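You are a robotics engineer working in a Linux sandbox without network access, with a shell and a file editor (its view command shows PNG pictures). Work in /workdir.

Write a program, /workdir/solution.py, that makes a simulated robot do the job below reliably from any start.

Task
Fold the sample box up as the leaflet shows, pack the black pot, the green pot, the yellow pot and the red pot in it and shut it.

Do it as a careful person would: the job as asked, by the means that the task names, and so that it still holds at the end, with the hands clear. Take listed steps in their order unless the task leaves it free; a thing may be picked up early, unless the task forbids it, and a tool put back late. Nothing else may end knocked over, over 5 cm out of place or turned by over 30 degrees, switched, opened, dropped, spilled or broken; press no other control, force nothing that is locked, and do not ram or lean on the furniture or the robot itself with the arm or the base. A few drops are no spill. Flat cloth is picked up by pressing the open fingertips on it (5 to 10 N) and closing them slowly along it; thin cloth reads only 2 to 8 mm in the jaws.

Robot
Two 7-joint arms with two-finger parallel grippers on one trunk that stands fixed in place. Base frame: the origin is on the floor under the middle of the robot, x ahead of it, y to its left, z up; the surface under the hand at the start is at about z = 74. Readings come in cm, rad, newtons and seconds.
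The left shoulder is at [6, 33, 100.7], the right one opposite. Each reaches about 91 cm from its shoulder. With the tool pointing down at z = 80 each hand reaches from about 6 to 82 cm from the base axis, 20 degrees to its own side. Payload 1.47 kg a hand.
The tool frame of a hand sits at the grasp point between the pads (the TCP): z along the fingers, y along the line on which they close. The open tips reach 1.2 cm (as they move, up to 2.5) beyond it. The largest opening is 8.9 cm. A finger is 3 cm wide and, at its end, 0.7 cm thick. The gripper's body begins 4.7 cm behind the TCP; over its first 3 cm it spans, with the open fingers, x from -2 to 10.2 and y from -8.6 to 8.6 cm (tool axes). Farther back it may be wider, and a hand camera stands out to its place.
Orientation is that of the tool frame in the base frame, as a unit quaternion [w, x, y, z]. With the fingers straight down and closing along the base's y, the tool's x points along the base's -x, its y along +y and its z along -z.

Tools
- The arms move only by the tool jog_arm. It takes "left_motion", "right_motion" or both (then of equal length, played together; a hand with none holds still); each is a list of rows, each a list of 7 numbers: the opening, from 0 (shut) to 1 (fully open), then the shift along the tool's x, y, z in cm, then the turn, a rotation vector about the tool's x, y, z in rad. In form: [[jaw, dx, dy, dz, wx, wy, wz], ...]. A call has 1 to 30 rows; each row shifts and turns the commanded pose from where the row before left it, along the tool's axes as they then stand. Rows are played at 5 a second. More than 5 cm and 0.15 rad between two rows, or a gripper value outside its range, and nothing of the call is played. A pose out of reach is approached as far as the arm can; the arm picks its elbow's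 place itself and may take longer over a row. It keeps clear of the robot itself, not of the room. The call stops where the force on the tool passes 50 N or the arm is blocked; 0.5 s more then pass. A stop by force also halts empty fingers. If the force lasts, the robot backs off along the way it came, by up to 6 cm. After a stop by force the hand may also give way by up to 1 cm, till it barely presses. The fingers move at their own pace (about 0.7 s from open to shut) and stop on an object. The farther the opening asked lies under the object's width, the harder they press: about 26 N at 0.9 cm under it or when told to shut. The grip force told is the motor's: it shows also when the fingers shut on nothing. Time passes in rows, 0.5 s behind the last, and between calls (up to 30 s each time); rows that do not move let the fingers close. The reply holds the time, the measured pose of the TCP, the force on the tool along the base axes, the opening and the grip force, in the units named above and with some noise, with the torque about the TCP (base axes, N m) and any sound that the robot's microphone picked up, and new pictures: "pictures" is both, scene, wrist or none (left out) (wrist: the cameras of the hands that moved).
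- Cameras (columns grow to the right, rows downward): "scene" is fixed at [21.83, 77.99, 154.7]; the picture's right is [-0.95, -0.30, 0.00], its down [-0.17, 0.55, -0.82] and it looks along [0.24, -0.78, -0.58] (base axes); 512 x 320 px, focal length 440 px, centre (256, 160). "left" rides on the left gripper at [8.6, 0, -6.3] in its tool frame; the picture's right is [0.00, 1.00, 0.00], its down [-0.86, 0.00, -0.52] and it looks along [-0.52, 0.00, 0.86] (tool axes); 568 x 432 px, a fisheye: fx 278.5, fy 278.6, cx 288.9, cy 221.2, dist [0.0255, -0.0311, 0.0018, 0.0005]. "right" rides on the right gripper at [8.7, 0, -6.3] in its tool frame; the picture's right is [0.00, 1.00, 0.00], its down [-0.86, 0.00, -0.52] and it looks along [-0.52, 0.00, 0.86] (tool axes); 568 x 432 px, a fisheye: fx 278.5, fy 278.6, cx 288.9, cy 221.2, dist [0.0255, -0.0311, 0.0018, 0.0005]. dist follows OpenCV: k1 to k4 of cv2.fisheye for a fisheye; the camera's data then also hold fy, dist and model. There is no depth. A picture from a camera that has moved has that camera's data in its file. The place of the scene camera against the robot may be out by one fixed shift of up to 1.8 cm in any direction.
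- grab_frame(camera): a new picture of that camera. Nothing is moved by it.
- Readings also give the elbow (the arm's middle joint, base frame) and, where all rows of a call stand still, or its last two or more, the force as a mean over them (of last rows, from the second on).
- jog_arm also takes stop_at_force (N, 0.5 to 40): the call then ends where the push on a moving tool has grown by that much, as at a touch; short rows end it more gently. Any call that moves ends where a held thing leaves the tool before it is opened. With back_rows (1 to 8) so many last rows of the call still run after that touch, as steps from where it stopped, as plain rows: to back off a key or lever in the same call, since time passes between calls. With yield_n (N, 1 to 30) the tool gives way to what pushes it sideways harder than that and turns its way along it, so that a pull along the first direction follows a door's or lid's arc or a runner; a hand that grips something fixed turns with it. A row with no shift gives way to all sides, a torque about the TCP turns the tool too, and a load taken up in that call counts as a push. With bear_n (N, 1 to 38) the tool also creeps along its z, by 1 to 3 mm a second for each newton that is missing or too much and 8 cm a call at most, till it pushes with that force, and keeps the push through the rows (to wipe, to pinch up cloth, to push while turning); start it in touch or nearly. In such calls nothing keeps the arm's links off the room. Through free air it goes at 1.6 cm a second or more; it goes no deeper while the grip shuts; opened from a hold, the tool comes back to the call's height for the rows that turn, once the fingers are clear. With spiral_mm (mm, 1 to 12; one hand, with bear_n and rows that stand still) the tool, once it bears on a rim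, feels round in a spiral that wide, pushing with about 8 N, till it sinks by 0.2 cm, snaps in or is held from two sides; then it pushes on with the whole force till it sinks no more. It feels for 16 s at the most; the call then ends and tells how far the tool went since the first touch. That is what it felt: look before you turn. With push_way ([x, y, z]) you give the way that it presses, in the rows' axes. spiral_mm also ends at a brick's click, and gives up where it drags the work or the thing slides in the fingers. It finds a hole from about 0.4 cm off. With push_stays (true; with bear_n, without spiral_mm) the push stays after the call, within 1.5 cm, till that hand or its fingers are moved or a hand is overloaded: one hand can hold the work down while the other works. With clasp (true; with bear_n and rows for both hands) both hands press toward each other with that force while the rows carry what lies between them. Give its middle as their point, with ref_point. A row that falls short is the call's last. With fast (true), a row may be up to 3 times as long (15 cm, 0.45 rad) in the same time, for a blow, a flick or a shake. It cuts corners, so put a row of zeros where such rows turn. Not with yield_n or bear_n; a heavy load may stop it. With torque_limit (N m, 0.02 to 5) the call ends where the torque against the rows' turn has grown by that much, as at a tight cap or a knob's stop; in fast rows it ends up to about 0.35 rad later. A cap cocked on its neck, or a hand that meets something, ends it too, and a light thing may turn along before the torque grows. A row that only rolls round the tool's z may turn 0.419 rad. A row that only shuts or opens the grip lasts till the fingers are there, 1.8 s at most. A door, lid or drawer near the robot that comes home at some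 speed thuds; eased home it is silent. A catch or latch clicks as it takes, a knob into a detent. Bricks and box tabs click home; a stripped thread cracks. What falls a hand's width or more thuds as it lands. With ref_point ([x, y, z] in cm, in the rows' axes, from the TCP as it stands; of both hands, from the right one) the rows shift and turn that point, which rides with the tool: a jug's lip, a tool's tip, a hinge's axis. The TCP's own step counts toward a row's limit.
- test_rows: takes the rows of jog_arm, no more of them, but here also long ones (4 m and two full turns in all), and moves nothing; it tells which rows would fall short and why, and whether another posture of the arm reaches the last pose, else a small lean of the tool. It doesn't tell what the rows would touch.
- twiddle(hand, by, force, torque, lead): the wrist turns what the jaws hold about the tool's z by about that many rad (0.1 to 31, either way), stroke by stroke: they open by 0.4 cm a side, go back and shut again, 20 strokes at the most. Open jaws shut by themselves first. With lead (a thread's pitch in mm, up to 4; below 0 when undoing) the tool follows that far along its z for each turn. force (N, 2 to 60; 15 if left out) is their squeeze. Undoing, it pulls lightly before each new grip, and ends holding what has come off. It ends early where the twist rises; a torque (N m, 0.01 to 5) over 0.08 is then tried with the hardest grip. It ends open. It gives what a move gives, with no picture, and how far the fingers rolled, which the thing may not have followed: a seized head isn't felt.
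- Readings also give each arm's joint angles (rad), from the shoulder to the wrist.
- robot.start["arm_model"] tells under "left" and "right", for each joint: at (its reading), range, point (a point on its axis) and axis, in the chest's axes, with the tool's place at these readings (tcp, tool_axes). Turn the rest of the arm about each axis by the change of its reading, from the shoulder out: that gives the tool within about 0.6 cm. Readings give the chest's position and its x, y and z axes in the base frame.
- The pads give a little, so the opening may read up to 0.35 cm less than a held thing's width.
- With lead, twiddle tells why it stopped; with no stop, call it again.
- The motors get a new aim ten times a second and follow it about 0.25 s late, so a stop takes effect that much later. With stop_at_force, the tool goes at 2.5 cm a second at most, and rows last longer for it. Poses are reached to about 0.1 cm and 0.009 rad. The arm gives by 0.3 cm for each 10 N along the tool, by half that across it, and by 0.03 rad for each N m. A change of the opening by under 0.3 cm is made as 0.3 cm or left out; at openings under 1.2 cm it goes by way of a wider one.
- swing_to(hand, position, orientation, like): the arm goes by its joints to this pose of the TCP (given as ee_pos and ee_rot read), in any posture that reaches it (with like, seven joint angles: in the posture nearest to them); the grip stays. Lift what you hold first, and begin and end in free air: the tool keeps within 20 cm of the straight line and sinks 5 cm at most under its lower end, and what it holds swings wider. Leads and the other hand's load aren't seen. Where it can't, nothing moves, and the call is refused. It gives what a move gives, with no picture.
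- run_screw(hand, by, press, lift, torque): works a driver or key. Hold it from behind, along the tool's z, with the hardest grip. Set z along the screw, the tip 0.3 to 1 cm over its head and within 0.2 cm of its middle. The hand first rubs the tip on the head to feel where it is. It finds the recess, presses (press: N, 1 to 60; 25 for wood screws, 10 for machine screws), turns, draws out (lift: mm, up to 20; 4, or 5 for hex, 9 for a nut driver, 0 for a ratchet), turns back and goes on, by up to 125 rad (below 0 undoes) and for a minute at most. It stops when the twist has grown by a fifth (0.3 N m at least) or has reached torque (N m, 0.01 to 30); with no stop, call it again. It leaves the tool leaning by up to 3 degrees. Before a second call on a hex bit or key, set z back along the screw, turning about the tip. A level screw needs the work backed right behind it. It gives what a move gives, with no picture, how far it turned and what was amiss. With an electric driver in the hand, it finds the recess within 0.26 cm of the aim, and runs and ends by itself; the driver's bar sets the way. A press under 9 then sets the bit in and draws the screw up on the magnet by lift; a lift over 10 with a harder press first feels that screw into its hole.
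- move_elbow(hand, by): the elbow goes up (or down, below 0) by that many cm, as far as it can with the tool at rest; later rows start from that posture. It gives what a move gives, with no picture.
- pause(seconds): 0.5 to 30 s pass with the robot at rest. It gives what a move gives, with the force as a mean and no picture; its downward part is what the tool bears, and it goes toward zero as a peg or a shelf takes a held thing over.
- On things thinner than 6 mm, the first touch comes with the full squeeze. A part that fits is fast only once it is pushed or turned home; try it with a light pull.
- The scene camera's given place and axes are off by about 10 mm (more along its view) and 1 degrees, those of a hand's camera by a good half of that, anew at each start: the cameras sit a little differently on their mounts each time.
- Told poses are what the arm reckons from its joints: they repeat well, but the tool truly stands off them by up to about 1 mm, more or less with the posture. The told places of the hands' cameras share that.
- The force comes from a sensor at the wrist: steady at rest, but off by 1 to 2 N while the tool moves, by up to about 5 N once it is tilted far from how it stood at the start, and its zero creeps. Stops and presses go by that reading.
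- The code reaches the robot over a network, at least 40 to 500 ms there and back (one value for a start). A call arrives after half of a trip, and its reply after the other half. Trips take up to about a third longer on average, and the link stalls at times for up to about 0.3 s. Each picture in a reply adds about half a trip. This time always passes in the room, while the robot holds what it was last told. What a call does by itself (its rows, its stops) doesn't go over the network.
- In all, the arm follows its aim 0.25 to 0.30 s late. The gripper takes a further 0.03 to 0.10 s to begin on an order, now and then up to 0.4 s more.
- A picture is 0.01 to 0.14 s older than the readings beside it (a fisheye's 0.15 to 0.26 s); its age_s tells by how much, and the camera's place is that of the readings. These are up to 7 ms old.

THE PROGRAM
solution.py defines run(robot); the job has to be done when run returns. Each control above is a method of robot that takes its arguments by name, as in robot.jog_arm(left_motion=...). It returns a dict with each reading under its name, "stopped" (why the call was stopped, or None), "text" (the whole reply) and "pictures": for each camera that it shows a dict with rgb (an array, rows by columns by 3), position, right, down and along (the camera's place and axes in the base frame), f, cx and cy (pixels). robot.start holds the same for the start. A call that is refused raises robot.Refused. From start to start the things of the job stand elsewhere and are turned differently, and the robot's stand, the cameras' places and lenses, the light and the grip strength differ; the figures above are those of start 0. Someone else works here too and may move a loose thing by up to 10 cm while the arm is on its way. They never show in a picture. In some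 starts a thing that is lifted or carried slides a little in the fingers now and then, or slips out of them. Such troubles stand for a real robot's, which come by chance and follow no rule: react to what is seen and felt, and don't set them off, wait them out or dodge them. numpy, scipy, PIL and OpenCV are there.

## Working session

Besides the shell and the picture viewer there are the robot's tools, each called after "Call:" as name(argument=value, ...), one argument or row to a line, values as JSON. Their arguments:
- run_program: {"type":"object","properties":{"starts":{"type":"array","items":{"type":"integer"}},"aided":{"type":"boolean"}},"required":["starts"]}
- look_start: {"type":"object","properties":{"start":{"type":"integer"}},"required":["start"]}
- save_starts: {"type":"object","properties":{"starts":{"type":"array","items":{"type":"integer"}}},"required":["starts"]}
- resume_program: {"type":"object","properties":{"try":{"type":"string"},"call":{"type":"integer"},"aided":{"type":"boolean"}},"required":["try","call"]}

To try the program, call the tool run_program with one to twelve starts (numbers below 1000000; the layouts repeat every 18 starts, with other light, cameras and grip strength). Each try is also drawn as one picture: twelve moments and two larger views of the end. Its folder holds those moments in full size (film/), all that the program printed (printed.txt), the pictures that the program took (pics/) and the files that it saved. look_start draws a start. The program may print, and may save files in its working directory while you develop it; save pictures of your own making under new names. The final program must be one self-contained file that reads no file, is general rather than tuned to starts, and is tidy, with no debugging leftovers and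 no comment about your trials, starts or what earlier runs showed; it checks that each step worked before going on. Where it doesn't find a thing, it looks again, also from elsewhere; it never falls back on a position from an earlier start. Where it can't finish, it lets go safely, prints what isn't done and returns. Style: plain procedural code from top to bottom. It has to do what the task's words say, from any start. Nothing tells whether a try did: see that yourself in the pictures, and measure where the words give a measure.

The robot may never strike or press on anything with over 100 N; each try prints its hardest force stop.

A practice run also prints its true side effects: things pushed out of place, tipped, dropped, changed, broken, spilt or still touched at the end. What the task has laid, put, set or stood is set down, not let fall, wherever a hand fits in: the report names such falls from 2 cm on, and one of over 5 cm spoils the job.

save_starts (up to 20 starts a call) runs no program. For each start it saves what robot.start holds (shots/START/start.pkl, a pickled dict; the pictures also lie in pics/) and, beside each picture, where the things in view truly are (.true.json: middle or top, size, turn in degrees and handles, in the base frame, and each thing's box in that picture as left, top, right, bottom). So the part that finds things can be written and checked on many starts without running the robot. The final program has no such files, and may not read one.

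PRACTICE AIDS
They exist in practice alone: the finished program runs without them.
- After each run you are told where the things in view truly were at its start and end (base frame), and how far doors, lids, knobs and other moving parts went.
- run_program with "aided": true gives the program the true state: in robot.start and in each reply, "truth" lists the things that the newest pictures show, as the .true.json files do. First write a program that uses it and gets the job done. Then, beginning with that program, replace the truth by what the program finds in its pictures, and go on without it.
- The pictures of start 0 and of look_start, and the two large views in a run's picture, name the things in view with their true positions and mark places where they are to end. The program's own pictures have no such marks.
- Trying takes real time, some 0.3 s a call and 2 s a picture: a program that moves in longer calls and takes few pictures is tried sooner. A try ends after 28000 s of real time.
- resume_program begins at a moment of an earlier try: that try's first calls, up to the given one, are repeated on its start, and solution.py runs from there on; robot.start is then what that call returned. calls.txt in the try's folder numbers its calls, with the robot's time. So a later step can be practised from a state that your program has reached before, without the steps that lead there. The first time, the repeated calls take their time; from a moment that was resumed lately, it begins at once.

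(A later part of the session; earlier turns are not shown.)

```bash
cd /workdir; ls; cat build.sh; wc -l src/*.py; cat src/a_core.py
```

```text
build.sh
cam.py
clear.py
cn.py
dev_tail.py
ed.py
fin.py
fr.py
fr.sh
fr2.py
kin.py
lay.py
lib0.py
lib1.py
mont.py
mv.py
off.py
ov.py
pics
pr.sh
res.sh
runs
shots
solution.py
src
src_v1
src_v2
src_v3
start0
t1.py
t10.py
t11.py
t12.py
t13.py
t14.py
t15.py
t16.py
t2.py
t3.py
t4.py
t5.py
t6.py
t7.py
t8.py
t9.py
tmp
#!/bin/bash
# build.sh [extra file]
cd /workdir; cat src/*.py $1 dev_tail.py > solution.py; python -m pyflakes solution.py 2>/dev/null | head; python -c "import ast;ast.parse(open('solution.py').read())"
  292 src/a_core.py
  235 src/b_vision.py
  116 src/c_look.py
  375 src/d_fold.py
  178 src/e_pots.py
   81 src/f_run.py
 1277 total
"""Fold the sample box, pack the four pots in it and shut it.

Lengths are in cm and angles in degrees. Most places are given in the box
frame: its origin is on the table under the middle of the box's floor, y points
to the lid and x away from the robot (so it is a mirrored frame when the lid
lies to the robot's right). The "lid hand" is the one on the lid's side, the
"front hand" is the other.
"""
from itertools import product

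import cv2
import numpy as np
from scipy.optimize import least_squares
from scipy.spatial.transform import Rotation

X, Y, Z = np.eye(3)
HANDS = ("left", "right")
LID, FRONT = 1, -1
SIDES = {-1: "near", 1: "far"}
ENDS = {FRONT: "front", LID: "back"}
FRONT_PANELS = ("front wall", "wall top", "inner wall")
COLOURS = ("black", "green", "yellow", "red")

CARD = 0.3
POT_HEIGHT = 2.5
POT_WIDTH = 4.0
SLOTS = np.array([[-3.5, 3.6, CARD], [3.5, 3.6, CARD], [-3.5, -3.1, CARD], [3.5, -3.1, CARD]])

FULL_OPENING = 8.89
POSTURE = [0.2, 0.1, 0.4, 2.0, 0.0, 1.0, 0.6]
ELBOW_OUT = [-0.8, 0.6, 0.9, 1.9, 0.0, 1.0, 0.6]
JOINT_GIVE = np.array([0.4, 1.1, 1.3, 1.1, 3.0, 1.7, 8.0]) * 1e-5
EVEN_GIVE = 0.025
EDGE_PUSH = 17.0
NEAREST_BOX = 39.0

now = {}


def sin(angle):
    return np.sin(np.radians(angle))


def cos(angle):
    return np.cos(np.radians(angle))


def turn(vector):
    return Rotation.from_rotvec(vector, degrees=True).as_matrix()


def need(condition, complaint):
    if not condition:
        raise RuntimeError(complaint)


# ------------------------------------------------------------------ the blank

def mirrored(half):
    return half + [(-x, y) for x, y in reversed(half)]


# name: (parent, distance of the crease from the origin, way out from it, flat outline)
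PANELS = {
    "floor": (None, 0.0, Y, mirrored([(8.15, -8.65), (8.15, 8.66)])),
    "front wall": ("floor", 8.65, -Y, mirrored([(8.15, -8.65), (8.15, -13.75)])),
    "wall top": ("front wall", 13.75, -Y, mirrored([(7.8, -13.75), (7.8, -14.43)])),
    "inner wall": ("wall top", 14.43, -Y, mirrored(
        [(7.8, -14.43), (7.5, -19.2), (6.07, -19.2), (6.07, -19.5), (2.8, -19.5), (2.8, -19.2)])),
    "back wall": ("floor", 8.66, Y, mirrored([(8.15, 8.66), (8.15, 13.76)])),
    "lid": ("back wall", 13.76, Y, mirrored([(7.85, 13.76), (7.85, 30.07)])),
    "flap": ("lid", 30.07, Y, mirrored([(7.3, 30.07), (6.1, 34.4)])),
}
for s, side in SIDES.items():
    PANELS[f"{side} side"] = ("floor", 8.15, s * X, [
        (s * 8.15, -8.32), (s * 13.15, -8.32), (s * 13.15, 8.32), (s * 8.15, 8.32)])
    PANELS[f"{side} wing"] = ("lid", 7.72, s * X, [(s * x, y) for x, y in (
        (7.72, 14.35), (9.22, 15.1), (10.72, 16.9), (12.0, 19.2), (12.0, 27.8), (7.72, 29.45))])
    for e, end in ENDS.items():
        PANELS[f"{side} {end} ear"] = (f"{side} side", 8.32, e * Y, [(s * x, e * y) for x, y in (
            (8.4, 8.32), (13.0, 8.32), (13.0, 12.2), (12.0, 14.2), (8.4, 14.2))])


def patch(x0, x1, y0, y1):
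    return np.array([(x0, y0), (x1, y0), (x1, y1), (x0, y1)], np.float32)


# Patches of table beside the flat blank that the fingers and the hands need.
SIDE_LANES = [patch(13, 17, -7.6, 1.6), patch(-17, -13, -7.6, 1.6)]
END_LANES = [patch(12, 15.8, 21.9, 28), patch(-1.5, 1.5, -23.2, -19), patch(-13, 13.5, 12, 39)]


def box_frame(place=None):
    """Origin and axes of the box frame for a place (x, y, turn) of the box."""
    x, y, yaw = now["place"] if place is None else place
    return np.array([x, y, now["table"]]), turn(yaw * Z) @ np.diag([1, now["mirror"], 1])


def to_box(points, place=None):
    origin, axes = box_frame(place)
    return (points - origin) @ axes


def to_base(points, place=None):
    origin, axes = box_frame(place)
    return points @ axes.T + origin


def folded(place, angles):
    """For each panel, the rotation and shift that take it from the flat blank to the base frame."""
    origin, axes = box_frame(place)
    frames = {None: (axes, origin)}
    for name, (parent, distance, out, _) in PANELS.items():
        axes, origin = frames[parent]
        crease = distance * out + CARD / 2 * Z
        fold = turn(angles[name] * np.cross(out, Z))
        frames[name] = (axes @ fold, origin + axes @ (crease - fold @ crease))
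    return [frames[name] for name in PANELS]


def faces(place, angles):
    """The corners of both faces of every panel, in the base frame."""
    return [np.array([(x, y, z) for x, y in panel[3]]) @ axes.T + origin
            for panel, (axes, origin) in zip(PANELS.values(), folded(place, angles)) for z in (0, CARD)]


def rim_points():
    """Points along the panels' edges: their panel, flat position and the edge's direction."""
    index, points, ways = [], [], []
    for i, (_, _, _, outline) in enumerate(PANELS.values()):
        corners = np.array([(x, y, CARD / 2) for x, y in outline])
        for a, b in zip(corners, np.roll(corners, -1, axis=0)):
            length = np.linalg.norm(b - a)
            for along in np.arange(0.5, length - 0.45, 0.5):
                index.append(i)
                points.append(a + (b - a) * along / length)
                ways.append((b - a) / length)
    return np.array(index), np.array(points), np.array(ways)


RIM_PANEL, RIM_POINT, RIM_WAY = rim_points()


# ------------------------------------------------------------------- the arms

def reading(hand, name):
    return now["reply"][f"{hand}_{name}"]


def tool_pose(hand):
    w, x, y, z = reading(hand, "ee_rot")
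    return np.array(reading(hand, "ee_pos"), float), Rotation.from_quat([x, y, z, w]).as_matrix()


def take_stock(hand):
    """Take the measured pose as the one from which the next rows start."""
    now["aim"][hand] = (*tool_pose(hand), now["aim"][hand][2])


def finger_reach(opening):
    """How far the fingertips stand out beyond the TCP."""
    return np.sqrt(5.5 ** 2 - ((opening - 1.8) / 2) ** 2) - 2.98


def tip(hand):
    position, axes = tool_pose(hand)
    return to_box(position + axes[:, 2] * finger_reach(min(reading(hand, "grip_width"), FULL_OPENING)))


def force(hand):
    return np.array(reading(hand, "force")) @ box_frame()[1]


def give(hand, load):
    """How far the fingertips yield to a force on them, in the arm's present posture."""
    model = now["arm model"][hand]
    axes, origin = np.eye(3), np.array(now["reply"]["chest position"], float)
    levers = []
    for point, axis, zero, angle in zip(
            np.array(model["point"]), np.array(model["axis"]), model["at"], reading(hand, "joint angles")):
        levers.append(np.cross(axes @ axis, to_base(tip(hand)) - (axes @ point + origin)))
        joint = turn(np.degrees(angle - zero) * axis)
        axes, origin = axes @ joint, origin + axes @ (point - joint @ point)
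    jacobian = np.array(levers) @ box_frame()[1]
    return jacobian.T @ (JOINT_GIVE * (jacobian @ load)) + EVEN_GIVE * load


def stance(camera=0.0, x=0.0, y=0.0):
    """Tool axes: fingers down, the camera at that bearing, the wrist leaning so far toward x and y."""
    return turn([-y, x, 0]) @ turn(camera * Z) @ np.diag([1.0, -1.0, -1.0])


def pose(point, axes, opening=0.0, offset=(0, 0, 0), place=None):
    """The aim that puts the fingertips, or a point at that offset from them, at a point."""
    position = np.array(point, float) - axes @ (np.array(offset, float) + finger_reach(opening) * Z)
    return to_base(position, place), box_frame(place)[1] @ axes @ np.diag([1, now["mirror"], 1]), opening


def touching(point, axes, way=-Z):
    """The aim that puts the corner of the shut fingertips that leads along a way at a point."""
    lead = np.clip(20 * (way @ axes), -1, 1)
    return pose(point, axes, offset=lead * [1.5, 0.45, 0])


def shifted(hand, shift=(0, 0, 0), opening=None):
    position, axes, old = now["aim"][hand]
    return position + box_frame()[1] @ np.array(shift, float), axes, old if opening is None else opening


def play(paths, step=4.0, dwell=0, **options):
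    """Move each hand through its list of aims, all in step; give the reason of a stop, if any."""
    count = max(len(path) for path in paths.values()) + dwell
    rows = {hand: [] for hand in paths}
    for i in range(count):
        legs = {}
        for hand, path in paths.items():
            start, axes, _ = now["aim"][hand]
            end, end_axes, opening = now["aim"][hand] = path[min(i, len(path) - 1)]
            legs[hand] = (axes, end - start, Rotation.from_matrix(axes.T @ end_axes).as_rotvec(), opening)
        parts = max(max(1, np.linalg.norm(shift) / step, np.linalg.norm(twist) / 0.14)
                    for _, shift, twist, _ in legs.values())
        parts = int(np.ceil(parts - 1e-6))
        for hand, (axes, shift, twist, opening) in legs.items():
            for _ in range(parts):
                row = [np.clip(opening / FULL_OPENING, 0, 1), *(shift @ axes / parts), *(twist / parts)]
                rows[hand].append([float(value) for value in row])
                axes = axes @ Rotation.from_rotvec(twist / parts).as_matrix()
    for first in range(0, max(len(each) for each in rows.values()), 30):
        motions = {f"{hand}_motion": rows[hand][first:first + 30] for hand in paths}
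        reply = now["reply"] = now["robot"].jog_arm(**motions, **options)
        now["clicks"] += reply["text"].count("click")
        if reply["stopped"]:
            for hand in HANDS:
                take_stock(hand)
            return reply["stopped"]
    return None


def move(paths, **options):
    """A move that has to run to its end."""
    stop = play(paths, **options)
    need(not stop, f"a move was stopped ({stop})")
    need("out of reach" not in now["reply"]["text"], "a pose was out of reach")


def squeeze(paths, **options):
    """A move in which springy card may come loose between the fingers without harm."""
    ends = {hand: paths.get(hand, [now["aim"][hand]])[-1:] for hand in HANDS}
    stop = play(paths, **options)
    if stop:
        need("held thing" in stop, f"a move was stopped ({stop})")
        move(ends, **options)


def travel(paths, **options):
    """A move that ends in free air, where any miss can be measured and made up."""
    for _ in range(3):
        stop = play(paths, dwell=2, **options)
        need(not stop, f"a move was stopped ({stop})")
        missed = {}
        for hand, path in paths.items():
            position, axes = tool_pose(hand)
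            twist = Rotation.from_matrix(axes.T @ path[-1][1]).magnitude()
            if np.linalg.norm(position - path[-1][0]) > 0.2 or twist > 0.015:
                take_stock(hand)
                missed[hand] = path[-1:]
        paths = missed
        if not paths:
            return
    need(all(np.linalg.norm(tool_pose(hand)[0] - path[-1][0]) < 0.6 for hand, path in paths.items()),
         "a pose was out of reach")


def swing(hand, aim, posture=POSTURE):
    x, y, z, w = Rotation.from_matrix(aim[1]).as_quat().tolist()
    now["reply"] = now["robot"].swing_to(hand=hand, position=aim[0].tolist(), orientation=[w, x, y, z], like=posture)
    take_stock(hand)


def straighten(hand, posture=POSTURE, slack=0.7):
    """Bring an arm whose elbow has wandered back to a posture; the hand ends where it is."""
    if np.abs(np.subtract(reading(hand, "joint angles"), posture))[[0, 2, 4]].max() > slack:
        try:
            swing(hand, now["aim"][hand], posture)
        except now["robot"].Refused:
            pass


def wait(seconds):
    now["reply"] = now["robot"].pause(seconds=seconds)
```

```bash
cd /workdir; cat src/d_fold.py
```

```text
# ------------------------------------------------------------------- folding

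def come_down(targets):
    """Take each hand to over its aim, then down to it, feeling for anything in the way."""
    hover = {hand: [(position + max(0.0, now["table"] + 11.5 - position[2]) * Z, axes, opening)]
             for hand, (position, axes, opening) in targets.items()}
    travel(hover)
    move({hand: [aim] for hand, aim in targets.items()}, step=0.5, dwell=1, stop_at_force=8)


def press(hand, point, axes, load, idle):
    """Press the shut fingertips on a point, step by step up to a load, and leave them so."""
    depth = 0.5 * load
    for _ in range(5):
        move({hand: [touching(point - give(hand, depth * Z), axes)]}, step=0.5, dwell=2)
        short = load - (force(hand)[2] - idle)
        if short < 4:
            return
        depth += 0.75 * min(short, 0.6 * load)
    need(short < load / 2, "the card was not felt under the fingers")


def hold_down(holder, x, y, axes, others, load=25.0):
    """Pin the card to the table at (x, y) while the other hand comes down to its aim."""
    point = np.array([x, y, CARD])
    come_down({holder: touching(point + 1.2 * Z, axes), **others})
    press(holder, point, axes, load, force(holder)[2])


def hold_floor(end):
    """Pin the floor with the hand of that end, leaning out of the other hand's way."""
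    hold_down(arm(end), 0, 4 * end, stance(90 * end, 0, 20 * end), {}, 30)


def feel_edge(hand, crease, out, width, axes):
    """Set the fingertips against a flat panel's edge, just off the table; give the crease's place as they find it."""
    def at(reach, height, load=0 * Z):
        return touching(crease + reach * out + height * Z - give(hand, load), axes, -out)

    move({hand: [at(width - 1.5, 0.5), at(width - 1.5, CARD, 6 * Z)]}, step=1, dwell=2)
    top = tip(hand)[2]
    level = top - 0.16
    for slack in (0.06, 0.08, 0.1, 0.12, 0.14):
        move({hand: [shifted(hand, out + Z), at(width + 0.7, top + 0.6), at(width + 0.7, level)]}, step=1, dwell=2)
        if tip(hand)[2] < top - 0.22:
            level += top - 0.18 - tip(hand)[2]
            move({hand: [at(width + 0.7, level)]}, dwell=2)
        idle = force(hand)
        move({hand: [at(width + 0.2, level)] + [at(width - 0.2, level, load * out) for load in (0, 3, 6)]},
             step=0.5, dwell=2)
        miss, high = (tip(hand) - crease) @ out - 1.5 - width, tip(hand)[2] - (top - 0.19)
        if (force(hand) - idle) @ out > 3 and -0.55 < miss < 0.4 and high < slack:
            return crease + miss * out + tip(hand)[2] * Z, idle
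        level += 0.1 if miss >= 0.4 else -np.clip(high, 0.03, 0.13)
    need(False, "the panel's edge was not felt")


def lift_edge(hand, crease, out, width, axes):
    """Raise a flat panel: press against its edge and carry the edge up round the crease by friction."""
    def at(reach, height, load=0 * Z):
        return touching(felt + reach * out + height * Z - give(hand, load), axes, -out)

    for _ in range(3):
        felt, idle = feel_edge(hand, crease, out, width, axes)
        move({hand: [at(width, 0, 12 * out), at(width, 0, EDGE_PUSH * out)]}, dwell=2)
        extra = give(hand, np.clip(EDGE_PUSH - (force(hand) - idle) @ out, -6, 10) * out) @ out
        arc = [at(width * cos(a) - extra * (1 - a / 54), width * sin(a) - min(0.3, a / 30),
                  (EDGE_PUSH - a / 10) * (cos(a) * out + sin(a) * Z) + min(4, a / 4) * (sin(a) * out - cos(a) * Z))
               for a in (0, 0, *range(2, 36, 2), *range(36, 55, 3))]
        move({hand: arc}, dwell=2)
        raised = (force(hand) - idle) @ out > 1.5
        move({hand: [at(reach, width * sin(54) - 0.6) for reach in (0.8 * width, width + 0.5)]}, step=1.5)
        if raised:
            return
    need(False, "the panel's edge slipped off the fingers")


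def push_up(hand, crease, out, width, axes):
    """From under a raised panel's edge, push it nearly upright."""
    start = [touching(crease + (width + 0.5) * out + height * Z, axes, -out) for height in (3, 0.7, 0.7)]
    arc = [touching(crease + width * cos(a) * out + max(0.7, width * sin(a) - 1.4) * Z - give(hand, 5 * out),
                    axes, -out) for a in np.linspace(22, 80, 11)]
    move({hand: start + arc}, step=1.5)


def on_back(hand, crease, out, radius, angle, axes, load=0.0):
    """The aim that puts the fingertips on the back of a panel that stands at an angle."""
    along, back = cos(angle) * out + sin(angle) * Z, sin(angle) * out - cos(angle) * Z
    return touching(crease + CARD / 2 * (Z + back) + radius * along - give(hand, load * back), axes, -back)


def fold_panel(name, end, holding, stance_at, lift_y, push_y, beyond, seconds):
    """Fold a panel so far beyond its place that it springs back to it, while the other hand holds the card."""
    hand = arm(end)
    _, distance, out, outline = PANELS[name]
    width = (np.array(outline) @ out[:2]).max() - distance
    lifted, pushed, radius = distance * out + lift_y * Y, distance * out + push_y * Y, 0.71 * width
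    if now["angles"][name] < 14:
        start = touching(lifted + (width - 1.5) * out + 2.2 * Z, stance_at(0), -out)
        hold_down(arm(-end), *holding, {hand: start}, 35)
        lift_edge(hand, lifted, out, width, stance_at(0))
        now["angles"][name] = 24.0
    else:
        hold_down(arm(-end), *holding, {hand: touching(pushed + (width + 0.7) * out + 3 * Z, stance_at(80), -out)}, 35)
    push_up(hand, pushed, out, width, stance_at(80))
    arc = np.linspace(90, beyond, 13)
    loads = 5 + 0.3 * np.maximum(arc - 130, 0) * name.endswith("side")
    move({hand: [on_back(hand, pushed, out, radius, a, stance_at(a), load) for a, load in zip(arc, loads)]}, dwell=2)
    now["angles"][name] = 0.64 * (beyond - 17)
    wait(seconds)
    move({hand: [on_back(hand, pushed, out, radius, a, stance_at(a)) for a in np.arange(beyond - 20, 55, -20)]})


def fold_inward(name, side, end, middle, aside, beyond, seconds):
    """Fold a near or far panel; the two hands keep to their own sides of its middle."""
    def stance_at(angle):
        return stance(0, np.interp(angle, [0, 80, 120], [0, 8 * (side < 0), 10 * side]), 17 * end * (angle > 0))

    x, axes = (7, stance(0, 10, -20 * end)) if side < 0 else (-3, stance(90 * end, 0, -15 * end))
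    fold_panel(name, end, (x, middle - 2 * end, axes), stance_at, middle, middle + aside * end, beyond, seconds)


def fold_side(side):
    name = f"{SIDES[side]} side"
    again = now["angles"][name] > 75
    fold_inward(name, side, FRONT, 0, 6, 149 if again else 147, 30 if again else 20)
    now["angles"][name] = 87.0


def fold_wing(side):
    fold_inward(f"{SIDES[side]} wing", side, LID, 23, 3.5, 162, 3)


def fold_flap():
    """The flap is left springy, so that it will bear on the front wall and keep the lid shut."""
    fold_panel("flap", LID, (0, 20, stance(0, 0, -20)), lambda angle: stance(90), 0, 0, 120, 0.5)


def square_side(hand, side, y, axes):
    """Push a side that was drawn outward upright again."""
    def at(x, z):
        return touching([side * x, y, z], axes, -side * X)
    move({hand: [at(10.5, 7.5), at(10.5, 5.5), at(10.5, 3.5), at(9.5, 3.5), at(8.8, 3.5), at(8.3, 3.5)]
          + [at(8.0, 3.5)] * 3 + [at(9.5, 3.5), at(9.5, 7.5)]})


def fold_ears(end):
    """Swing the ears at one end inward with a fingertip, round their upright creases."""
    hand = arm(end)
    hold_floor(-end)
    for side in (1, -1):
        name = f"{SIDES[side]} {ENDS[end]} ear"
        if now["angles"][name] > 75:
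            continue
        arc = []
        for a in (min(-45, now["angles"][name] - 33), -20, *np.linspace(0, 166, 17)):
            along, back = np.array([-side * sin(a), end * cos(a), 0]), np.array([side * cos(a), end * sin(a), 0])
            axes = stance(0, -10 * side * np.clip((a - 70) / 60, 0, 1), 10 * end)
            clear = CARD / 2 + np.abs(back @ axes) @ [1.5, 0.5, 0]
            arc.append(pose(np.array([8.15 * side, 8.32 * end, 0.9]) + 3.6 * along + clear * back, axes))
        come_down({hand: arc[0]})
        move({hand: arc[1:]}, dwell=12)
        move({hand: arc[-3:-10:-2] + [arc[-10]]})
        move({hand: [shifted(hand, 6.5 * Z)]})
        now["angles"][name] = 90.0
    for side in (-1, 1):
        square_side(hand, side, 6 * end, stance(0, 0, 15 * end))


def on_inner_wall(wall, top, total, reach):
    """A point on the back of the inner wall, for the angles of the front wall, the wall top and all three."""
    def along(angle):
        return np.array([0, -cos(angle), sin(angle)])
    return (np.array([0, -8.65, CARD / 2]) + 5.1 * along(wall) + 0.68 * along(wall + top)
            + reach * along(total) + CARD / 2 * along(total - 90))


def front_stands_at(*angles):
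    now["angles"].update(zip(FRONT_PANELS, angles))


def at_front(hand, y, z, load=(0, 0, 0)):
    return touching(np.array([0, y, z]) - give(hand, np.array(load, float)), stance(-90), Y)


def raise_front(hand):
    """Lift the inner wall and push it over, so that it draws the front wall up."""
    if now["angles"]["inner wall"] < 14:
        come_down({hand: at_front(hand, -17.6, 2.2)})
        lift_edge(hand, -14.15 * Y, -Y, 5.05, stance(-90))
        front_stands_at(0, 3, 21)
    else:
        come_down({hand: at_front(hand, -19.8, 3)})
    arc = []
    for total in range(20, 189, 8):
        wall, top = np.interp(total, [50, 90, 165], [0, 32, 90]), np.interp(total, [20, 60], [0, 12])
        _, y, z = on_inner_wall(wall, top, total, 4.72 if total < 90 else 3.2) - 1.5 * Z * (total < 90)
        arc.append(at_front(hand, y, max(0.7, z), (0, -4 * sin(total) - 2 * (total < 50), 4 * max(0, -cos(total)))))
    move({hand: [at_front(hand, -19.6, 0.7)] * 2}, step=1.5)
    move({hand: arc}, dwell=2)
    front_stands_at(47, 11, 30)
    move({hand: [arc[-4], arc[-7], arc[-10], at_front(hand, -15, 8)]}, step=2)


def astride_front(total):
    """The aim that has one finger on the inner wall's back, at that angle, and the other outside the front wall.

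    Toward the end the finger goes down to the wall's foot, which would else wedge itself against the floor.
    """
    wall, top = np.interp(total, [88, 165], [47, 90]), np.interp(total, [88, 165, 270], [11, 30, 62])
    _, y, z = on_inner_wall(wall, top, total, np.interp(total, [205, 240], [3.2, 5.2]))
    lean = np.clip(0.85 * (240 - total), 0, 30)
    opening = min(7.5, (y - np.interp(total, [55, 150, 175], [-22, -13, -8.9])) / cos(lean))
    offset = [0, -opening / 2 - np.interp(total, [160, 200], [0.45, 0]), 0]
    return pose([4, y, max(z + 0.3, 1.0)], turn(lean * X) @ stance(0, 15), opening, offset)


def roll_front(hand):
    """Roll the inner wall over between the open jaws, until it hangs inside the ears."""
    rolled = now["angles"]["front wall"] > 80
    position, axes, opening = astride_front(55)
    travel({hand: [(position + 12 * Z, axes, opening)]})
    straighten(hand, ELBOW_OUT, 0.2)
    come_down({hand: (*astride_front(270)[:2], 4.0) if rolled else astride_front(55)})
    if not rolled:
        front_stands_at(50, 30, 70)
        for first, last in ((60, 150), (155, 185), (190, 215), (220, 235), (240, 250)):
            squeeze({hand: [astride_front(total) for total in range(first, last + 1, 5)]}, step=1.5, dwell=2)


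def pinch_front(hand):
    """Pinch the doubled wall flat at its foot; the jaws rise as they shut, to draw the tabs off the floor."""
    position, axes, _ = astride_front(270)
    for _ in range(3):
        strokes = [(0, 2.4), (0.1, 1.9), (0.2, 1.4), (0.4, 0.3)]
        squeeze({hand: [(position + rise * Z, axes, opening) for rise, opening in strokes]}, dwell=3)
        if reading(hand, "grip_width") < 1.12:
            return
        squeeze({hand: [shifted(hand, opening=2.4)]}, dwell=2)
    need(False, "the doubled wall could not be pinched flat")


def lock_front(hand, helper):
    """While one hand keeps the wall pinched, the other presses its tabs into the floor's slots."""
    top, axes = np.array([-5.5, -8.3, 5.5]), stance(90, -8)
    move({helper: [shifted(helper, 8 * Z), touching([-5.5, 0, 8], axes), touching(top + 2 * Z, axes)]}, dwell=2)
    move({helper: [touching(top + 0.7 * Z, axes)]}, step=1, dwell=2)
    idle = force(helper)[2]
    for load in (28, 32, 34, 36):
        latched = now["clicks"] >= 2
        press(helper, top, axes, load, idle)
        if latched:
            break
        for opening in (1.3, 0.7):
            squeeze({hand: [shifted(hand, opening=opening)]}, dwell=4)
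    move({hand: [shifted(hand, opening=4.0)]}, dwell=3)
    move({helper: [shifted(helper, 3 * Z), touching([-5.5, 4, 11], axes)]})
    move({hand: [shifted(hand, 9 * Z, 7.0)]})


def fold_front():
    hand, helper = arm(FRONT), arm(LID)
    hold_floor(LID)
    if now["angles"]["front wall"] < 30:
        raise_front(hand)
    roll_front(hand)
    pinch_front(hand)
    lock_front(hand, helper)
    need(now["clicks"] >= 2, "the tabs did not click home")
    front_stands_at(90, 90, 90)


def behind_lid(angle):
    """The aim that puts the upright fingers behind the end of the lid, which stands at that angle."""
    return touching([0, 8.66 + 21.4 * cos(angle), 21.4 * sin(angle) - 2.35], stance(90), -Y)


def lid_slope():
    return now["angles"]["back wall"] + 0.76 * now["angles"]["lid"]


def get_behind_lid(hand):
    """Bring the fingers down behind the raised lid; give the angle at which they are."""
    angle = lid_slope() - 2
    position, axes, _ = behind_lid(angle)
    position = position + 4 * box_frame()[1] @ Y
    over = np.array([*position[:2], max(position[2] + 12, tool_pose(hand)[0][2])])
    travel({hand: [(over, axes, 0.0), (position, axes, 0.0)]})
    return angle


def raise_lid():
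    """Pull the lid up by its flap, so that the back wall's crease gives and not the lid's."""
    hand, start = arm(LID), max(0.0, lid_slope())

    def grip(angle, opening=0.0, reach=1.8):
        slope = np.interp(angle, [0, 45, 75], [68, 113, 122])
        radius = 21.41 + 0.15 * (angle > start)
        end = np.array([0, 8.66 + radius * cos(angle), CARD / 2 + radius * sin(angle)])
        return pose(end + reach * (cos(slope) * Y + sin(slope) * Z), stance(0, 0, 90 - slope), opening)

    hold_down(arm(FRONT), 0, -1, stance(-90, 0, -15), {})
    travel({hand: [grip(start, 3.5, 11), grip(start, 3.5, 6)]})
    move({hand: [grip(start, 3.5)]}, step=0.5, stop_at_force=8)
    move({hand: [grip(start)]}, dwell=2)
    need(reading(hand, "grip_width") > 0.1, "the flap was not caught")
    now["angles"]["back wall"] = 24.0
    move({hand: [grip(a) for a in np.linspace(start, 75, 26)]}, dwell=2)
    need(reading(hand, "grip_width") > 0.1, "the flap slipped out of the fingers")
    move({hand: [grip(a) for a in np.linspace(75, 35, 10)]}, dwell=2)
    move({hand: [grip(35, 3.5)] * 3 + [grip(35, 3.5, 7)]})
    move({hand: [behind_lid(a) for a in np.arange(get_behind_lid(hand), 97, 4)]})
    now["angles"]["back wall"] = 31.0
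    move({hand: [behind_lid(a) for a in range(90, 29, -10)]})
    move({hand: [shifted(hand, [0, 4, 6])]})


def on_lid(angle, reach, lean=15.0, wall=90.0):
    """The aim that puts the fingertips on the lid's top when the lid is that far from shut."""
    back = np.array([0, sin(angle), cos(angle)])
    hinge = np.array([0, 8.66 + 5.1 * cos(wall), CARD / 2 + 5.1 * sin(wall)])
    point = hinge + reach * np.array([0, -cos(angle), sin(angle)]) + CARD / 2 * back
    return touching(point, stance(90, 0, lean), -back)


def before_box(y, z, lean=10.0):
    return touching([0, y, z], stance(-90, 0, -lean), Y)


def bring_lid_over(hand, helper):
    """Push the lid over until the flap hangs just above the front wall.

    A lid that is bent already is pushed low down, so that the back wall rises before the wings come down.
    """
    wall, bend = now["angles"]["back wall"], now["angles"]["lid"]
    if bend < 20:
        travel({helper: [before_box(-22, 12)]})
        move({hand: [behind_lid(a) for a in np.arange(min(90, get_behind_lid(hand)), 93, 4)]})
        path = [on_lid(a, np.interp(a, [25, 80], [10.5, 13.8]), np.interp(a, [50, 80], [15, 0]))
                for a in range(80, 24, -5)]
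    else:
        come_down({helper: before_box(-9.6, 2.5, 25)})
        move({helper: [before_box(-8.9, 2.5, 25)]})
        stages = np.linspace([180 - wall - bend, wall], [28, 90], 12)
        path = [on_lid(a, 4, max(15, a - 65), wall) for a, wall in stages] + [on_lid(25, 10.5)]
        behind = path[0][0] + 3 * box_frame()[1] @ Y
        travel({hand: [(behind + height * box_frame()[1] @ [0, 0.5, 1], *path[0][1:]) for height in (16, 0)]})
    now["angles"].update({"back wall": 50.0, "lid": 45.0})
    move({hand: path}, step=1, dwell=2, stop_at_force=12)
    move({helper: [shifted(helper, -4 * Y), before_box(-15, 13)]})


def tuck_flap(hand, helper):
    """Stroke the flap down and in over the front wall, and lower the lid until the wall keeps the flap in."""
    travel({helper: [before_box(-9.7, 13)]})
    push = [(-9.7, 7.6), (-9.2, 7.5), (-8.6, 6.9), (-8, 6.4), (-7.5, 6.1), (-7.2, 6)]
    move({helper: [before_box(y, z) for y, z in push]}, step=0.5, dwell=2)
    move({hand: [on_lid(a, 10.5) for a in (23, 21, 19, 17, 15, 14, 13)]}, dwell=2)
    move({helper: [before_box(-9, 6.5), before_box(-13, 9), before_box(-22, 12)]})


def shut_lid():
    """Tuck the lid in, press it home and give it time to spring up, should it not hold."""
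    hand, helper = arm(LID), arm(FRONT)
    if now["angles"]["back wall"] + now["angles"]["lid"] < 165:
        bring_lid_over(hand, helper)
        tuck_flap(hand, helper)
    else:
        travel({hand: [on_lid(45, 14), on_lid(22, 11.5)]})
    move({hand: [on_lid(a, 11.5) for a in (13, 10, 7, 4, 2, 0, -1.5, -3)]}, dwell=2)
    now["angles"].update({"back wall": 90.0, "lid": 90.0, "flap": 90.0})
    move({hand: [shifted(hand, Z), shifted(hand, 8 * Z)]}, step=1)
    wait(12)
```

```bash
cd /workdir; cat src/b_vision.py src/c_look.py
```

```text
# ---------------------------------------------------------------- the cameras

CELL = 0.25
MAP_X, MAP_Y = np.meshgrid(np.arange(0, 110, CELL), np.arange(-80, 80, CELL), indexing="ij")


def new_view(name, picture):
    rgb = cv2.GaussianBlur(np.asarray(picture["rgb"], np.float32), (0, 0), 0.7)
    warmth = rgb[..., 0] - rgb[..., 2]
    return {"name": name, "lens": picture, "rgb": rgb, "warmth": warmth, "tint": warmth / (rgb.sum(axis=2) + 30),
            "position": np.array(picture["position"], float),
            "axes": np.array([picture[axis] for axis in ("right", "down", "along")], float).T}


def snap(*names):
    return [new_view(name, now["robot"].grab_frame(camera=name)["pictures"][name]) for name in names]


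def camera_pose(view, mounts=None):
    """The told place and axes of a camera, put right for how it sits on its mount."""
    mount = (mounts or now["mounts"]).get(view["name"], np.zeros(6))
    return view["position"] + view["axes"] @ mount[:3], view["axes"] @ turn(mount[3:])


def pixels(view, points):
    position, axes = camera_pose(view)
    lens = view["lens"]
    x, y, z = np.moveaxis((points - position) @ axes, -1, 0)
    if lens.get("model") == "fisheye":
        radius = np.hypot(x, y) + 1e-9
        angle = np.minimum(np.arctan2(radius, z), 1.5)
        scale = angle * np.polyval([*lens["dist"][::-1], 1], angle ** 2) / radius
    else:
        scale = 1 / np.maximum(z, 1e-3)
    return np.stack([lens["cx"] + lens["f"] * scale * x, lens["cy"] + lens.get("fy", lens["f"]) * scale * y], -1)


def sample(view, layer, points):
    spots = np.clip(pixels(view, points), -10, 3000).astype(np.float32)
    return cv2.remap(view[layer], spots[..., 0], spots[..., 1], cv2.INTER_LINEAR)


def from_above(view, layer, height=0.0):
    """A layer of a picture as a map of the level plane at that height over the table."""
    return sample(view, layer, np.dstack([MAP_X, MAP_Y, np.full(MAP_X.shape, now["table"] + height)]))


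def card_or_table(view, height=0.0):
    """A map that is 1 where the picture has the card's colour, -1 where it has the table's, else 0."""
    tint = from_above(view, "tint", height)
    return (tint > 0.09).astype(np.float32) - (tint < -0.07)


def on_table(points, eye):
    """Where points fall on the table as seen from a camera."""
    drop = np.maximum(eye[2] - points[..., 2:], 3.0)
    return eye + (points - eye) * (eye[2] - now["table"]) / drop


def cells(points):
    return (points[..., :2] - [MAP_X[0, 0], MAP_Y[0, 0]]) / CELL


def value_at(chart, points):
    fine = len(chart) // len(MAP_X)
    row, column = np.clip(np.round(fine * cells(points)).astype(int), 0, np.array(chart.shape[:2]) - 1).T
    return chart[row, column]


def silhouette(view, outlines, fine=1):
    """A map, so many times finer than the others, of the table that the box hides from a camera."""
    eye = camera_pose(view)[0]
    hidden = np.zeros(fine * np.array(MAP_X.shape), np.uint8)
    for corners in outlines:
        polygon = np.round(16 * fine * cells(on_table(corners, eye))[:, ::-1]).astype(np.int32)
        cv2.fillPoly(hidden, [polygon], 1, shift=4)
    return hidden


def ring(inner, outer):
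    span = np.arange(-int(outer / CELL), int(outer / CELL) + 1) * CELL
    radius = np.hypot(*np.meshgrid(span, span))
    return ((inner <= radius) & (radius <= outer)).astype(np.uint8)


def disc(radius):
    return ring(0, radius)


def search_box(views, yaws):
    """The place at which the box's low panels best match the pictures, and the match (1 at most)."""
    best = (-1.0, now["place"])
    charts = [card_or_table(view)[::2, ::2] for view in views]
    for yaw in yaws:
        x, y, _ = now["place"]
        outlines = faces((x, y, yaw), now["angles"])
        low = [corners for corners in outlines if corners[:, 2].max() < now["table"] + 8]
        spectrum = 0
        for view, chart in zip(views, charts):
            inside = silhouette(view, low)[::2, ::2]
            around = cv2.dilate(inside, disc(2.5)[::2, ::2]) * (1 - silhouette(view, outlines)[::2, ::2])
            pattern = (inside / max(inside.sum(), 1) - around / max(around.sum(), 1)).astype(np.float32)
            spectrum = spectrum + cv2.mulSpectrums(cv2.dft(chart), cv2.dft(pattern), 0, conjB=True)
        match = np.fft.fftshift(cv2.idft(spectrum, flags=cv2.DFT_SCALE | cv2.DFT_REAL_OUTPUT)) / (2 * len(views))
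        shift = (np.array(np.unravel_index(match.argmax(), match.shape)) - np.array(match.shape) // 2) * 2 * CELL
        if match.max() > best[0]:
            best = (match.max(), np.array([x + shift[0], y + shift[1], yaw]))
    return best[1], best[0]


def choose_folds(views, choices):
    """Of several sets of fold angles, take the one that the pictures bear out; the first wins a tie."""
    charts = [card_or_table(view) for view in views]
    scores = []
    for choice in choices:
        outlines = faces(now["place"], {**now["angles"], **choice})
        covered = sum((chart * silhouette(view, outlines)).sum() for view, chart in zip(views, charts))
        scores.append(covered * CELL ** 2 - 0.03 * sum(abs(choice[name] - choices[0][name]) for name in choice))
    now["angles"].update(choices[int(np.argmax(scores))])


def rim_in_base(place, angles, chosen, offset):
    """Chosen rim points, each moved by an offset in the flat blank, in the base frame."""
    axes, origins = (np.array(part)[RIM_PANEL[chosen]] for part in zip(*folded(place, angles)))
    return np.einsum("nij,nj->ni", axes, RIM_POINT[chosen] + offset) + origins


def find_edges(view, span):
    """Follow the box's silhouette and find the step from card to table within so many pixels of it."""
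    place, angles = now["place"], now["angles"]
    eye, axes = camera_pose(view)
    hidden = silhouette(view, faces(place, angles), 4)
    every = np.arange(len(RIM_POINT))
    spot, ahead, above = (on_table(rim_in_base(place, angles, every, offset), eye)
                          for offset in (0, 0.1 * RIM_WAY, 0.1 * Z))
    out = np.cross(ahead - spot, Z)
    out /= np.linalg.norm(out, axis=1, keepdims=True) + 1e-9
    sign = value_at(hidden, spot - 0.6 * out).astype(int) - value_at(hidden, spot + 0.6 * out)
    chosen = np.flatnonzero(sign)
    out = (sign[:, None] * out)[chosen]
    face = np.sign(((above - spot)[chosen] * out).sum(axis=1))[:, None] * CARD / 2 * Z
    spot = on_table(rim_in_base(place, angles, chosen, face), eye)
    pitch = 0.1 / (np.linalg.norm(pixels(view, spot + 0.1 * out) - pixels(view, spot), axis=1) + 1e-3)

    offsets = np.arange(-span - 3, span + 3.1, 0.5)
    line = spot[:, None] + (pitch[:, None] * offsets)[..., None] * out[:, None]
    warmth, tint = sample(view, "warmth", line), sample(view, "tint", line)
    fall = warmth[:, 4:-8] - warmth[:, 8:-4]
    outermost = value_at(hidden, spot + 0.15 * out) == 0
    fitting = (tint[:, :-12] > 0.06) & (tint[:, 12:] < -0.07) & outermost[:, None]
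    peak = np.clip(np.argmax(fall * fitting, axis=1), 1, fall.shape[1] - 2)
    rows = np.arange(len(peak))
    before, top, after = (fall[rows, peak + k] for k in (-1, 0, 1))
    found = fitting[rows, peak] & (top >= np.maximum(before, after)) & (top > 8)
    offset = offsets[peak + 6] + 0.25 * (after - before) / (2 * top - before - after + 1e-6)
    rays = (spot + (offset * pitch)[:, None] * out - eye) @ axes
    return view, chosen[found], face[found], out[found], pitch[found], rays[found]


def fit_box(views, loose=(), calibrate=False):
    """Fit the box's place and the loose folds, or the cameras' mounts, to the edges in the pictures.

    Gives the number of edge points that fit and their share of all that were found.
    """
    cameras = HANDS if calibrate else ()
    values = np.concatenate([now["place"], [0.0], [now["angles"][name] for name in loose],
                             *(now["mounts"][name] for name in cameras)])
    expected = np.concatenate([values[:4 + len(loose)], np.zeros(6 * len(cameras))])
    spread = np.array([10, 10, 20, 0.2] + [5.0] * len(loose) + [0.3] * 6 * len(cameras))

    def unpack(values):
        angles = {**now["angles"], **dict(zip(loose, values[4:]))}
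        mounts = {**now["mounts"], **dict(zip(cameras, values[4 + len(loose):].reshape(-1, 6)))}
        return values[:3], angles, mounts

    def misses(values):
        place, angles, mounts = unpack(values)
        parts = []
        for view, chosen, face, out, pitch, rays in edges:
            eye, axes = camera_pose(view, mounts)
            rays = rays @ axes.T
            seen = eye + rays * (now["table"] - eye[2]) / rays[:, 2:]
            model = on_table(rim_in_base(place, angles, chosen, face), eye)
            parts.append(((seen - model) * out).sum(axis=1) / pitch - values[3])
        return np.concatenate(parts)

    for span, slack in ((16, 4.0), (10, 2.0), (5, 1.0), (3, 0.7)):
        edges = [find_edges(view, span) for view in views]
        for _ in range(2):
            weights = (1 + (misses(values) / slack) ** 2) ** -0.5
            values = least_squares(lambda v: np.concatenate([weights * misses(v), (v - expected) / spread]),
                                   values, method="lm", max_nfev=3 * (len(values) + 1)).x
        now["place"], now["angles"], now["mounts"] = unpack(values)
    edges = [find_edges(view, 8) for view in views]
    good = np.abs(misses(values)) < 1.5
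    return good.sum(), good.sum() / max(len(good), 1)


def find_table(views):
    """A map of the bare table top."""
    seen = np.any([card_or_table(view) < 0 for view in views], axis=0).astype(np.uint8)
    count, patches, sizes, _ = cv2.connectedComponentsWithStats(cv2.morphologyEx(seen, cv2.MORPH_OPEN, disc(0.8)))
    need(count > 1, "the table was not found")
    return (patches == 1 + sizes[1:, cv2.CC_STAT_AREA].argmax()).astype(np.uint8)


def mean_over(chart, shape):
    return cv2.filter2D(chart, -1, shape / shape.sum())


def find_pots(views):
    """The pots' places by colour: each shows a white label in the ring of its cap."""
    cap = np.argwhere(ring(1.6, 1.9)) - int(1.9 / CELL)
    found = []
    for view in views:
        rgb = from_above(view, "rgb", POT_HEIGHT)
        white, label = rgb.min(axis=2), mean_over(rgb, disc(1.1))
        contrast = 1 - (cv2.dilate(white, ring(1.7, 2.1)) + 20) / (label.min(axis=2) + 20)
        score = cv2.GaussianBlur(contrast, (0, 0), 0.6)
        surround = mean_over(np.abs(card_or_table(view, POT_HEIGHT)), ring(2.5, 4.5))
        peaks = (score == cv2.dilate(score, disc(2.0))) & (score > 0.15) & (surround > 0.4)
        for cell in np.argwhere(peaks[8:-8, 8:-8]) + 8:
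            r, g, b = (rgb[tuple((cell + cap).T)] / label[tuple(cell)]).T
            likeness = np.array([0.2 - np.ptp([r, g, b], axis=0) / 2, g - (r + b) / 2, np.minimum(r, g) - b, r - g])
            votes = ((likeness == likeness.max(axis=0)) & (likeness > 0.05)).mean(axis=1)
            near = tuple(slice(i - 2, i + 3) for i in cell)
            weight = np.maximum(score[near] - 0.6 * score[tuple(cell)], 0)
            place = np.array([*(np.average(chart[near], weights=weight) for chart in (MAP_X, MAP_Y)), now["table"]])
            if votes.max() > 0.75:
                found.append((score[tuple(cell)], COLOURS[votes.argmax()], place))
    pots = {}
    for _, colour, place in sorted(found, key=lambda each: -each[0]):
        if colour not in pots and all(np.linalg.norm(place - other) > 3 for other in pots.values()):
            pots[colour] = place
    return pots


# ------------------------------------------------------------ finding things

def arm(end):
    """The hand on the lid's side (LID) or on the front wall's side (FRONT)."""
    return HANDS[0] if end * now["mirror"] > 0 else HANDS[1]


def lid_is_up():
    return now["angles"]["back wall"] > 10


def go_to_lookouts(x=-5.5, lean=-10.0, spread=0.0):
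    """Lift both hands clear of the card and take them, apart, to where they see the box."""
    crowded = tip(arm(LID))[1] - tip(arm(FRONT))[1] < 25
    paths = {}
    for end in (LID, FRONT):
        hand = arm(end)
        high = lid_is_up() and end == LID
        rise = max(0.0, (24 if high else 11) - tip(hand)[2])
        paths[hand] = [shifted(hand, rise * Z), shifted(hand, [0, 8 * end * crowded, rise], 0.0),
                       pose([x, 5 + (15 + spread) * end, 24 if high else 19], stance(0, lean))]
    travel(paths)
    for hand in HANDS:
        straighten(hand)


def unsettled():
    """The folds that may have sprung or been pushed since the last look."""
    angles = now["angles"]
    locked = angles["inner wall"] > 85
    return [name for name, (parent, *_) in PANELS.items()
            if parent and max(angles[name], angles[parent]) > 10
            and not (locked and (name in FRONT_PANELS or name.endswith("front ear")))]


def locate(views, doubtful=()):
    """Bring the places of box and pots and the folds up to date; tell whether the pictures bear them out."""
    before = now["place"], dict(now["angles"])
    for reach in (40, 10, 10):
        place, _ = search_box(views, now["place"][2] + np.arange(-reach, reach + 1, 5))
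        if np.abs((place - now["place"]) / [0.8, 0.8, 6]).max() < 1:
            break
        now["place"] = place
    for first in range(0, len(doubtful), 2):
        pair = doubtful[first:first + 2]
        ranges = [(now["angles"][name], *range(-40 if name.endswith("ear") else 0, 101, 10)) for name in pair]
        choose_folds(views, [dict(zip(pair, angles)) for angles in product(*ranges)])
    count, share = fit_box(views, list(dict.fromkeys([*doubtful, *unsettled()])))
    if count < 240 or share < 0.7:
        now["place"], now["angles"] = before
        return False
    now["seen"] = find_pots(views)
    now["pots"].update(now["seen"])
    return True


def look(doubtful=()):
    for x, spread, names in ((-5.5, 0, doubtful), (-3, -3, [*doubtful, *unsettled()]), (-8, 4, unsettled())):
        go_to_lookouts(x, spread=spread)
        if locate(snap(*HANDS), names):
            return
    need(False, "the box was not found")


def look_for_pots():
    """Look ahead, from where the folds are seen too poorly to be judged, until all pots have been found."""
    missing, angles = set(COLOURS), dict(now["angles"])
    for x, spread in ((8, 0), (3, 10), (8, -3), (-2, 0), (8, 16)):
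        go_to_lookouts(x, -25, spread)
        if locate(snap(*HANDS)):
            missing -= set(now["seen"])
        now["angles"] = dict(angles)
        if not missing:
            return
    need(False, f"these pots were not found: {', '.join(missing)}")


def feel_table():
    """Take the table's height from a touch on the floor of the blank."""
    hand = arm(FRONT)
    travel({hand: [pose([0, -4, 15], stance()), pose([0, -4, 3], stance())]})
    need(play({hand: [pose([0, -4, -3], stance())]}, step=0.25, stop_at_force=4), "the table was not felt")
    now["table"] += tip(hand)[2] - CARD
    travel({hand: [shifted(hand, 15 * Z)]})


def survey_views(x, y, z, camera, lean):
    middle = (now["place"][0], np.clip(now["place"][1], -8, 8), 0)
    travel({arm(end): [pose([x, y * end, z], stance(camera * end, lean), place=middle)] for end in (LID, FRONT)})
    return snap(*HANDS)


def survey():
    """Find the blank, the table's height and near edge, and how the cameras sit on the hands."""
    for end in (LID, FRONT):
        swing(arm(end), pose([-5, 26 * end, 30], stance(60 * end)))
    for x in (0, -6, 5, 0):
        views = survey_views(x, 20, 28, 90, 0)
        place, match = search_box(views, range(-180, 180, 5))
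        if match < 0.35:
            continue
        now["mirror"] = 1 if cos(place[2]) > 0 else -1
        now["place"] = np.array([place[0], place[1], (place[2] + 90) % 180 - 90])
        views += survey_views(8, 16, 22, 0, -25)
        feel_table()
        views += survey_views(0, 16, 13, 45, 0)
        now["mounts"] = {hand: np.zeros(6) for hand in HANDS}
        count, share = fit_box(views, calibrate=True)
        if count > 500 and share > 0.9:
            now["bare table"] = find_table(views)
            now["edge"] = MAP_X[np.argmax(now["bare table"].sum(axis=1) * CELL > 15), 0]
            now["pots"] = find_pots(views)
            return
    need(False, "the blank was not found")
```

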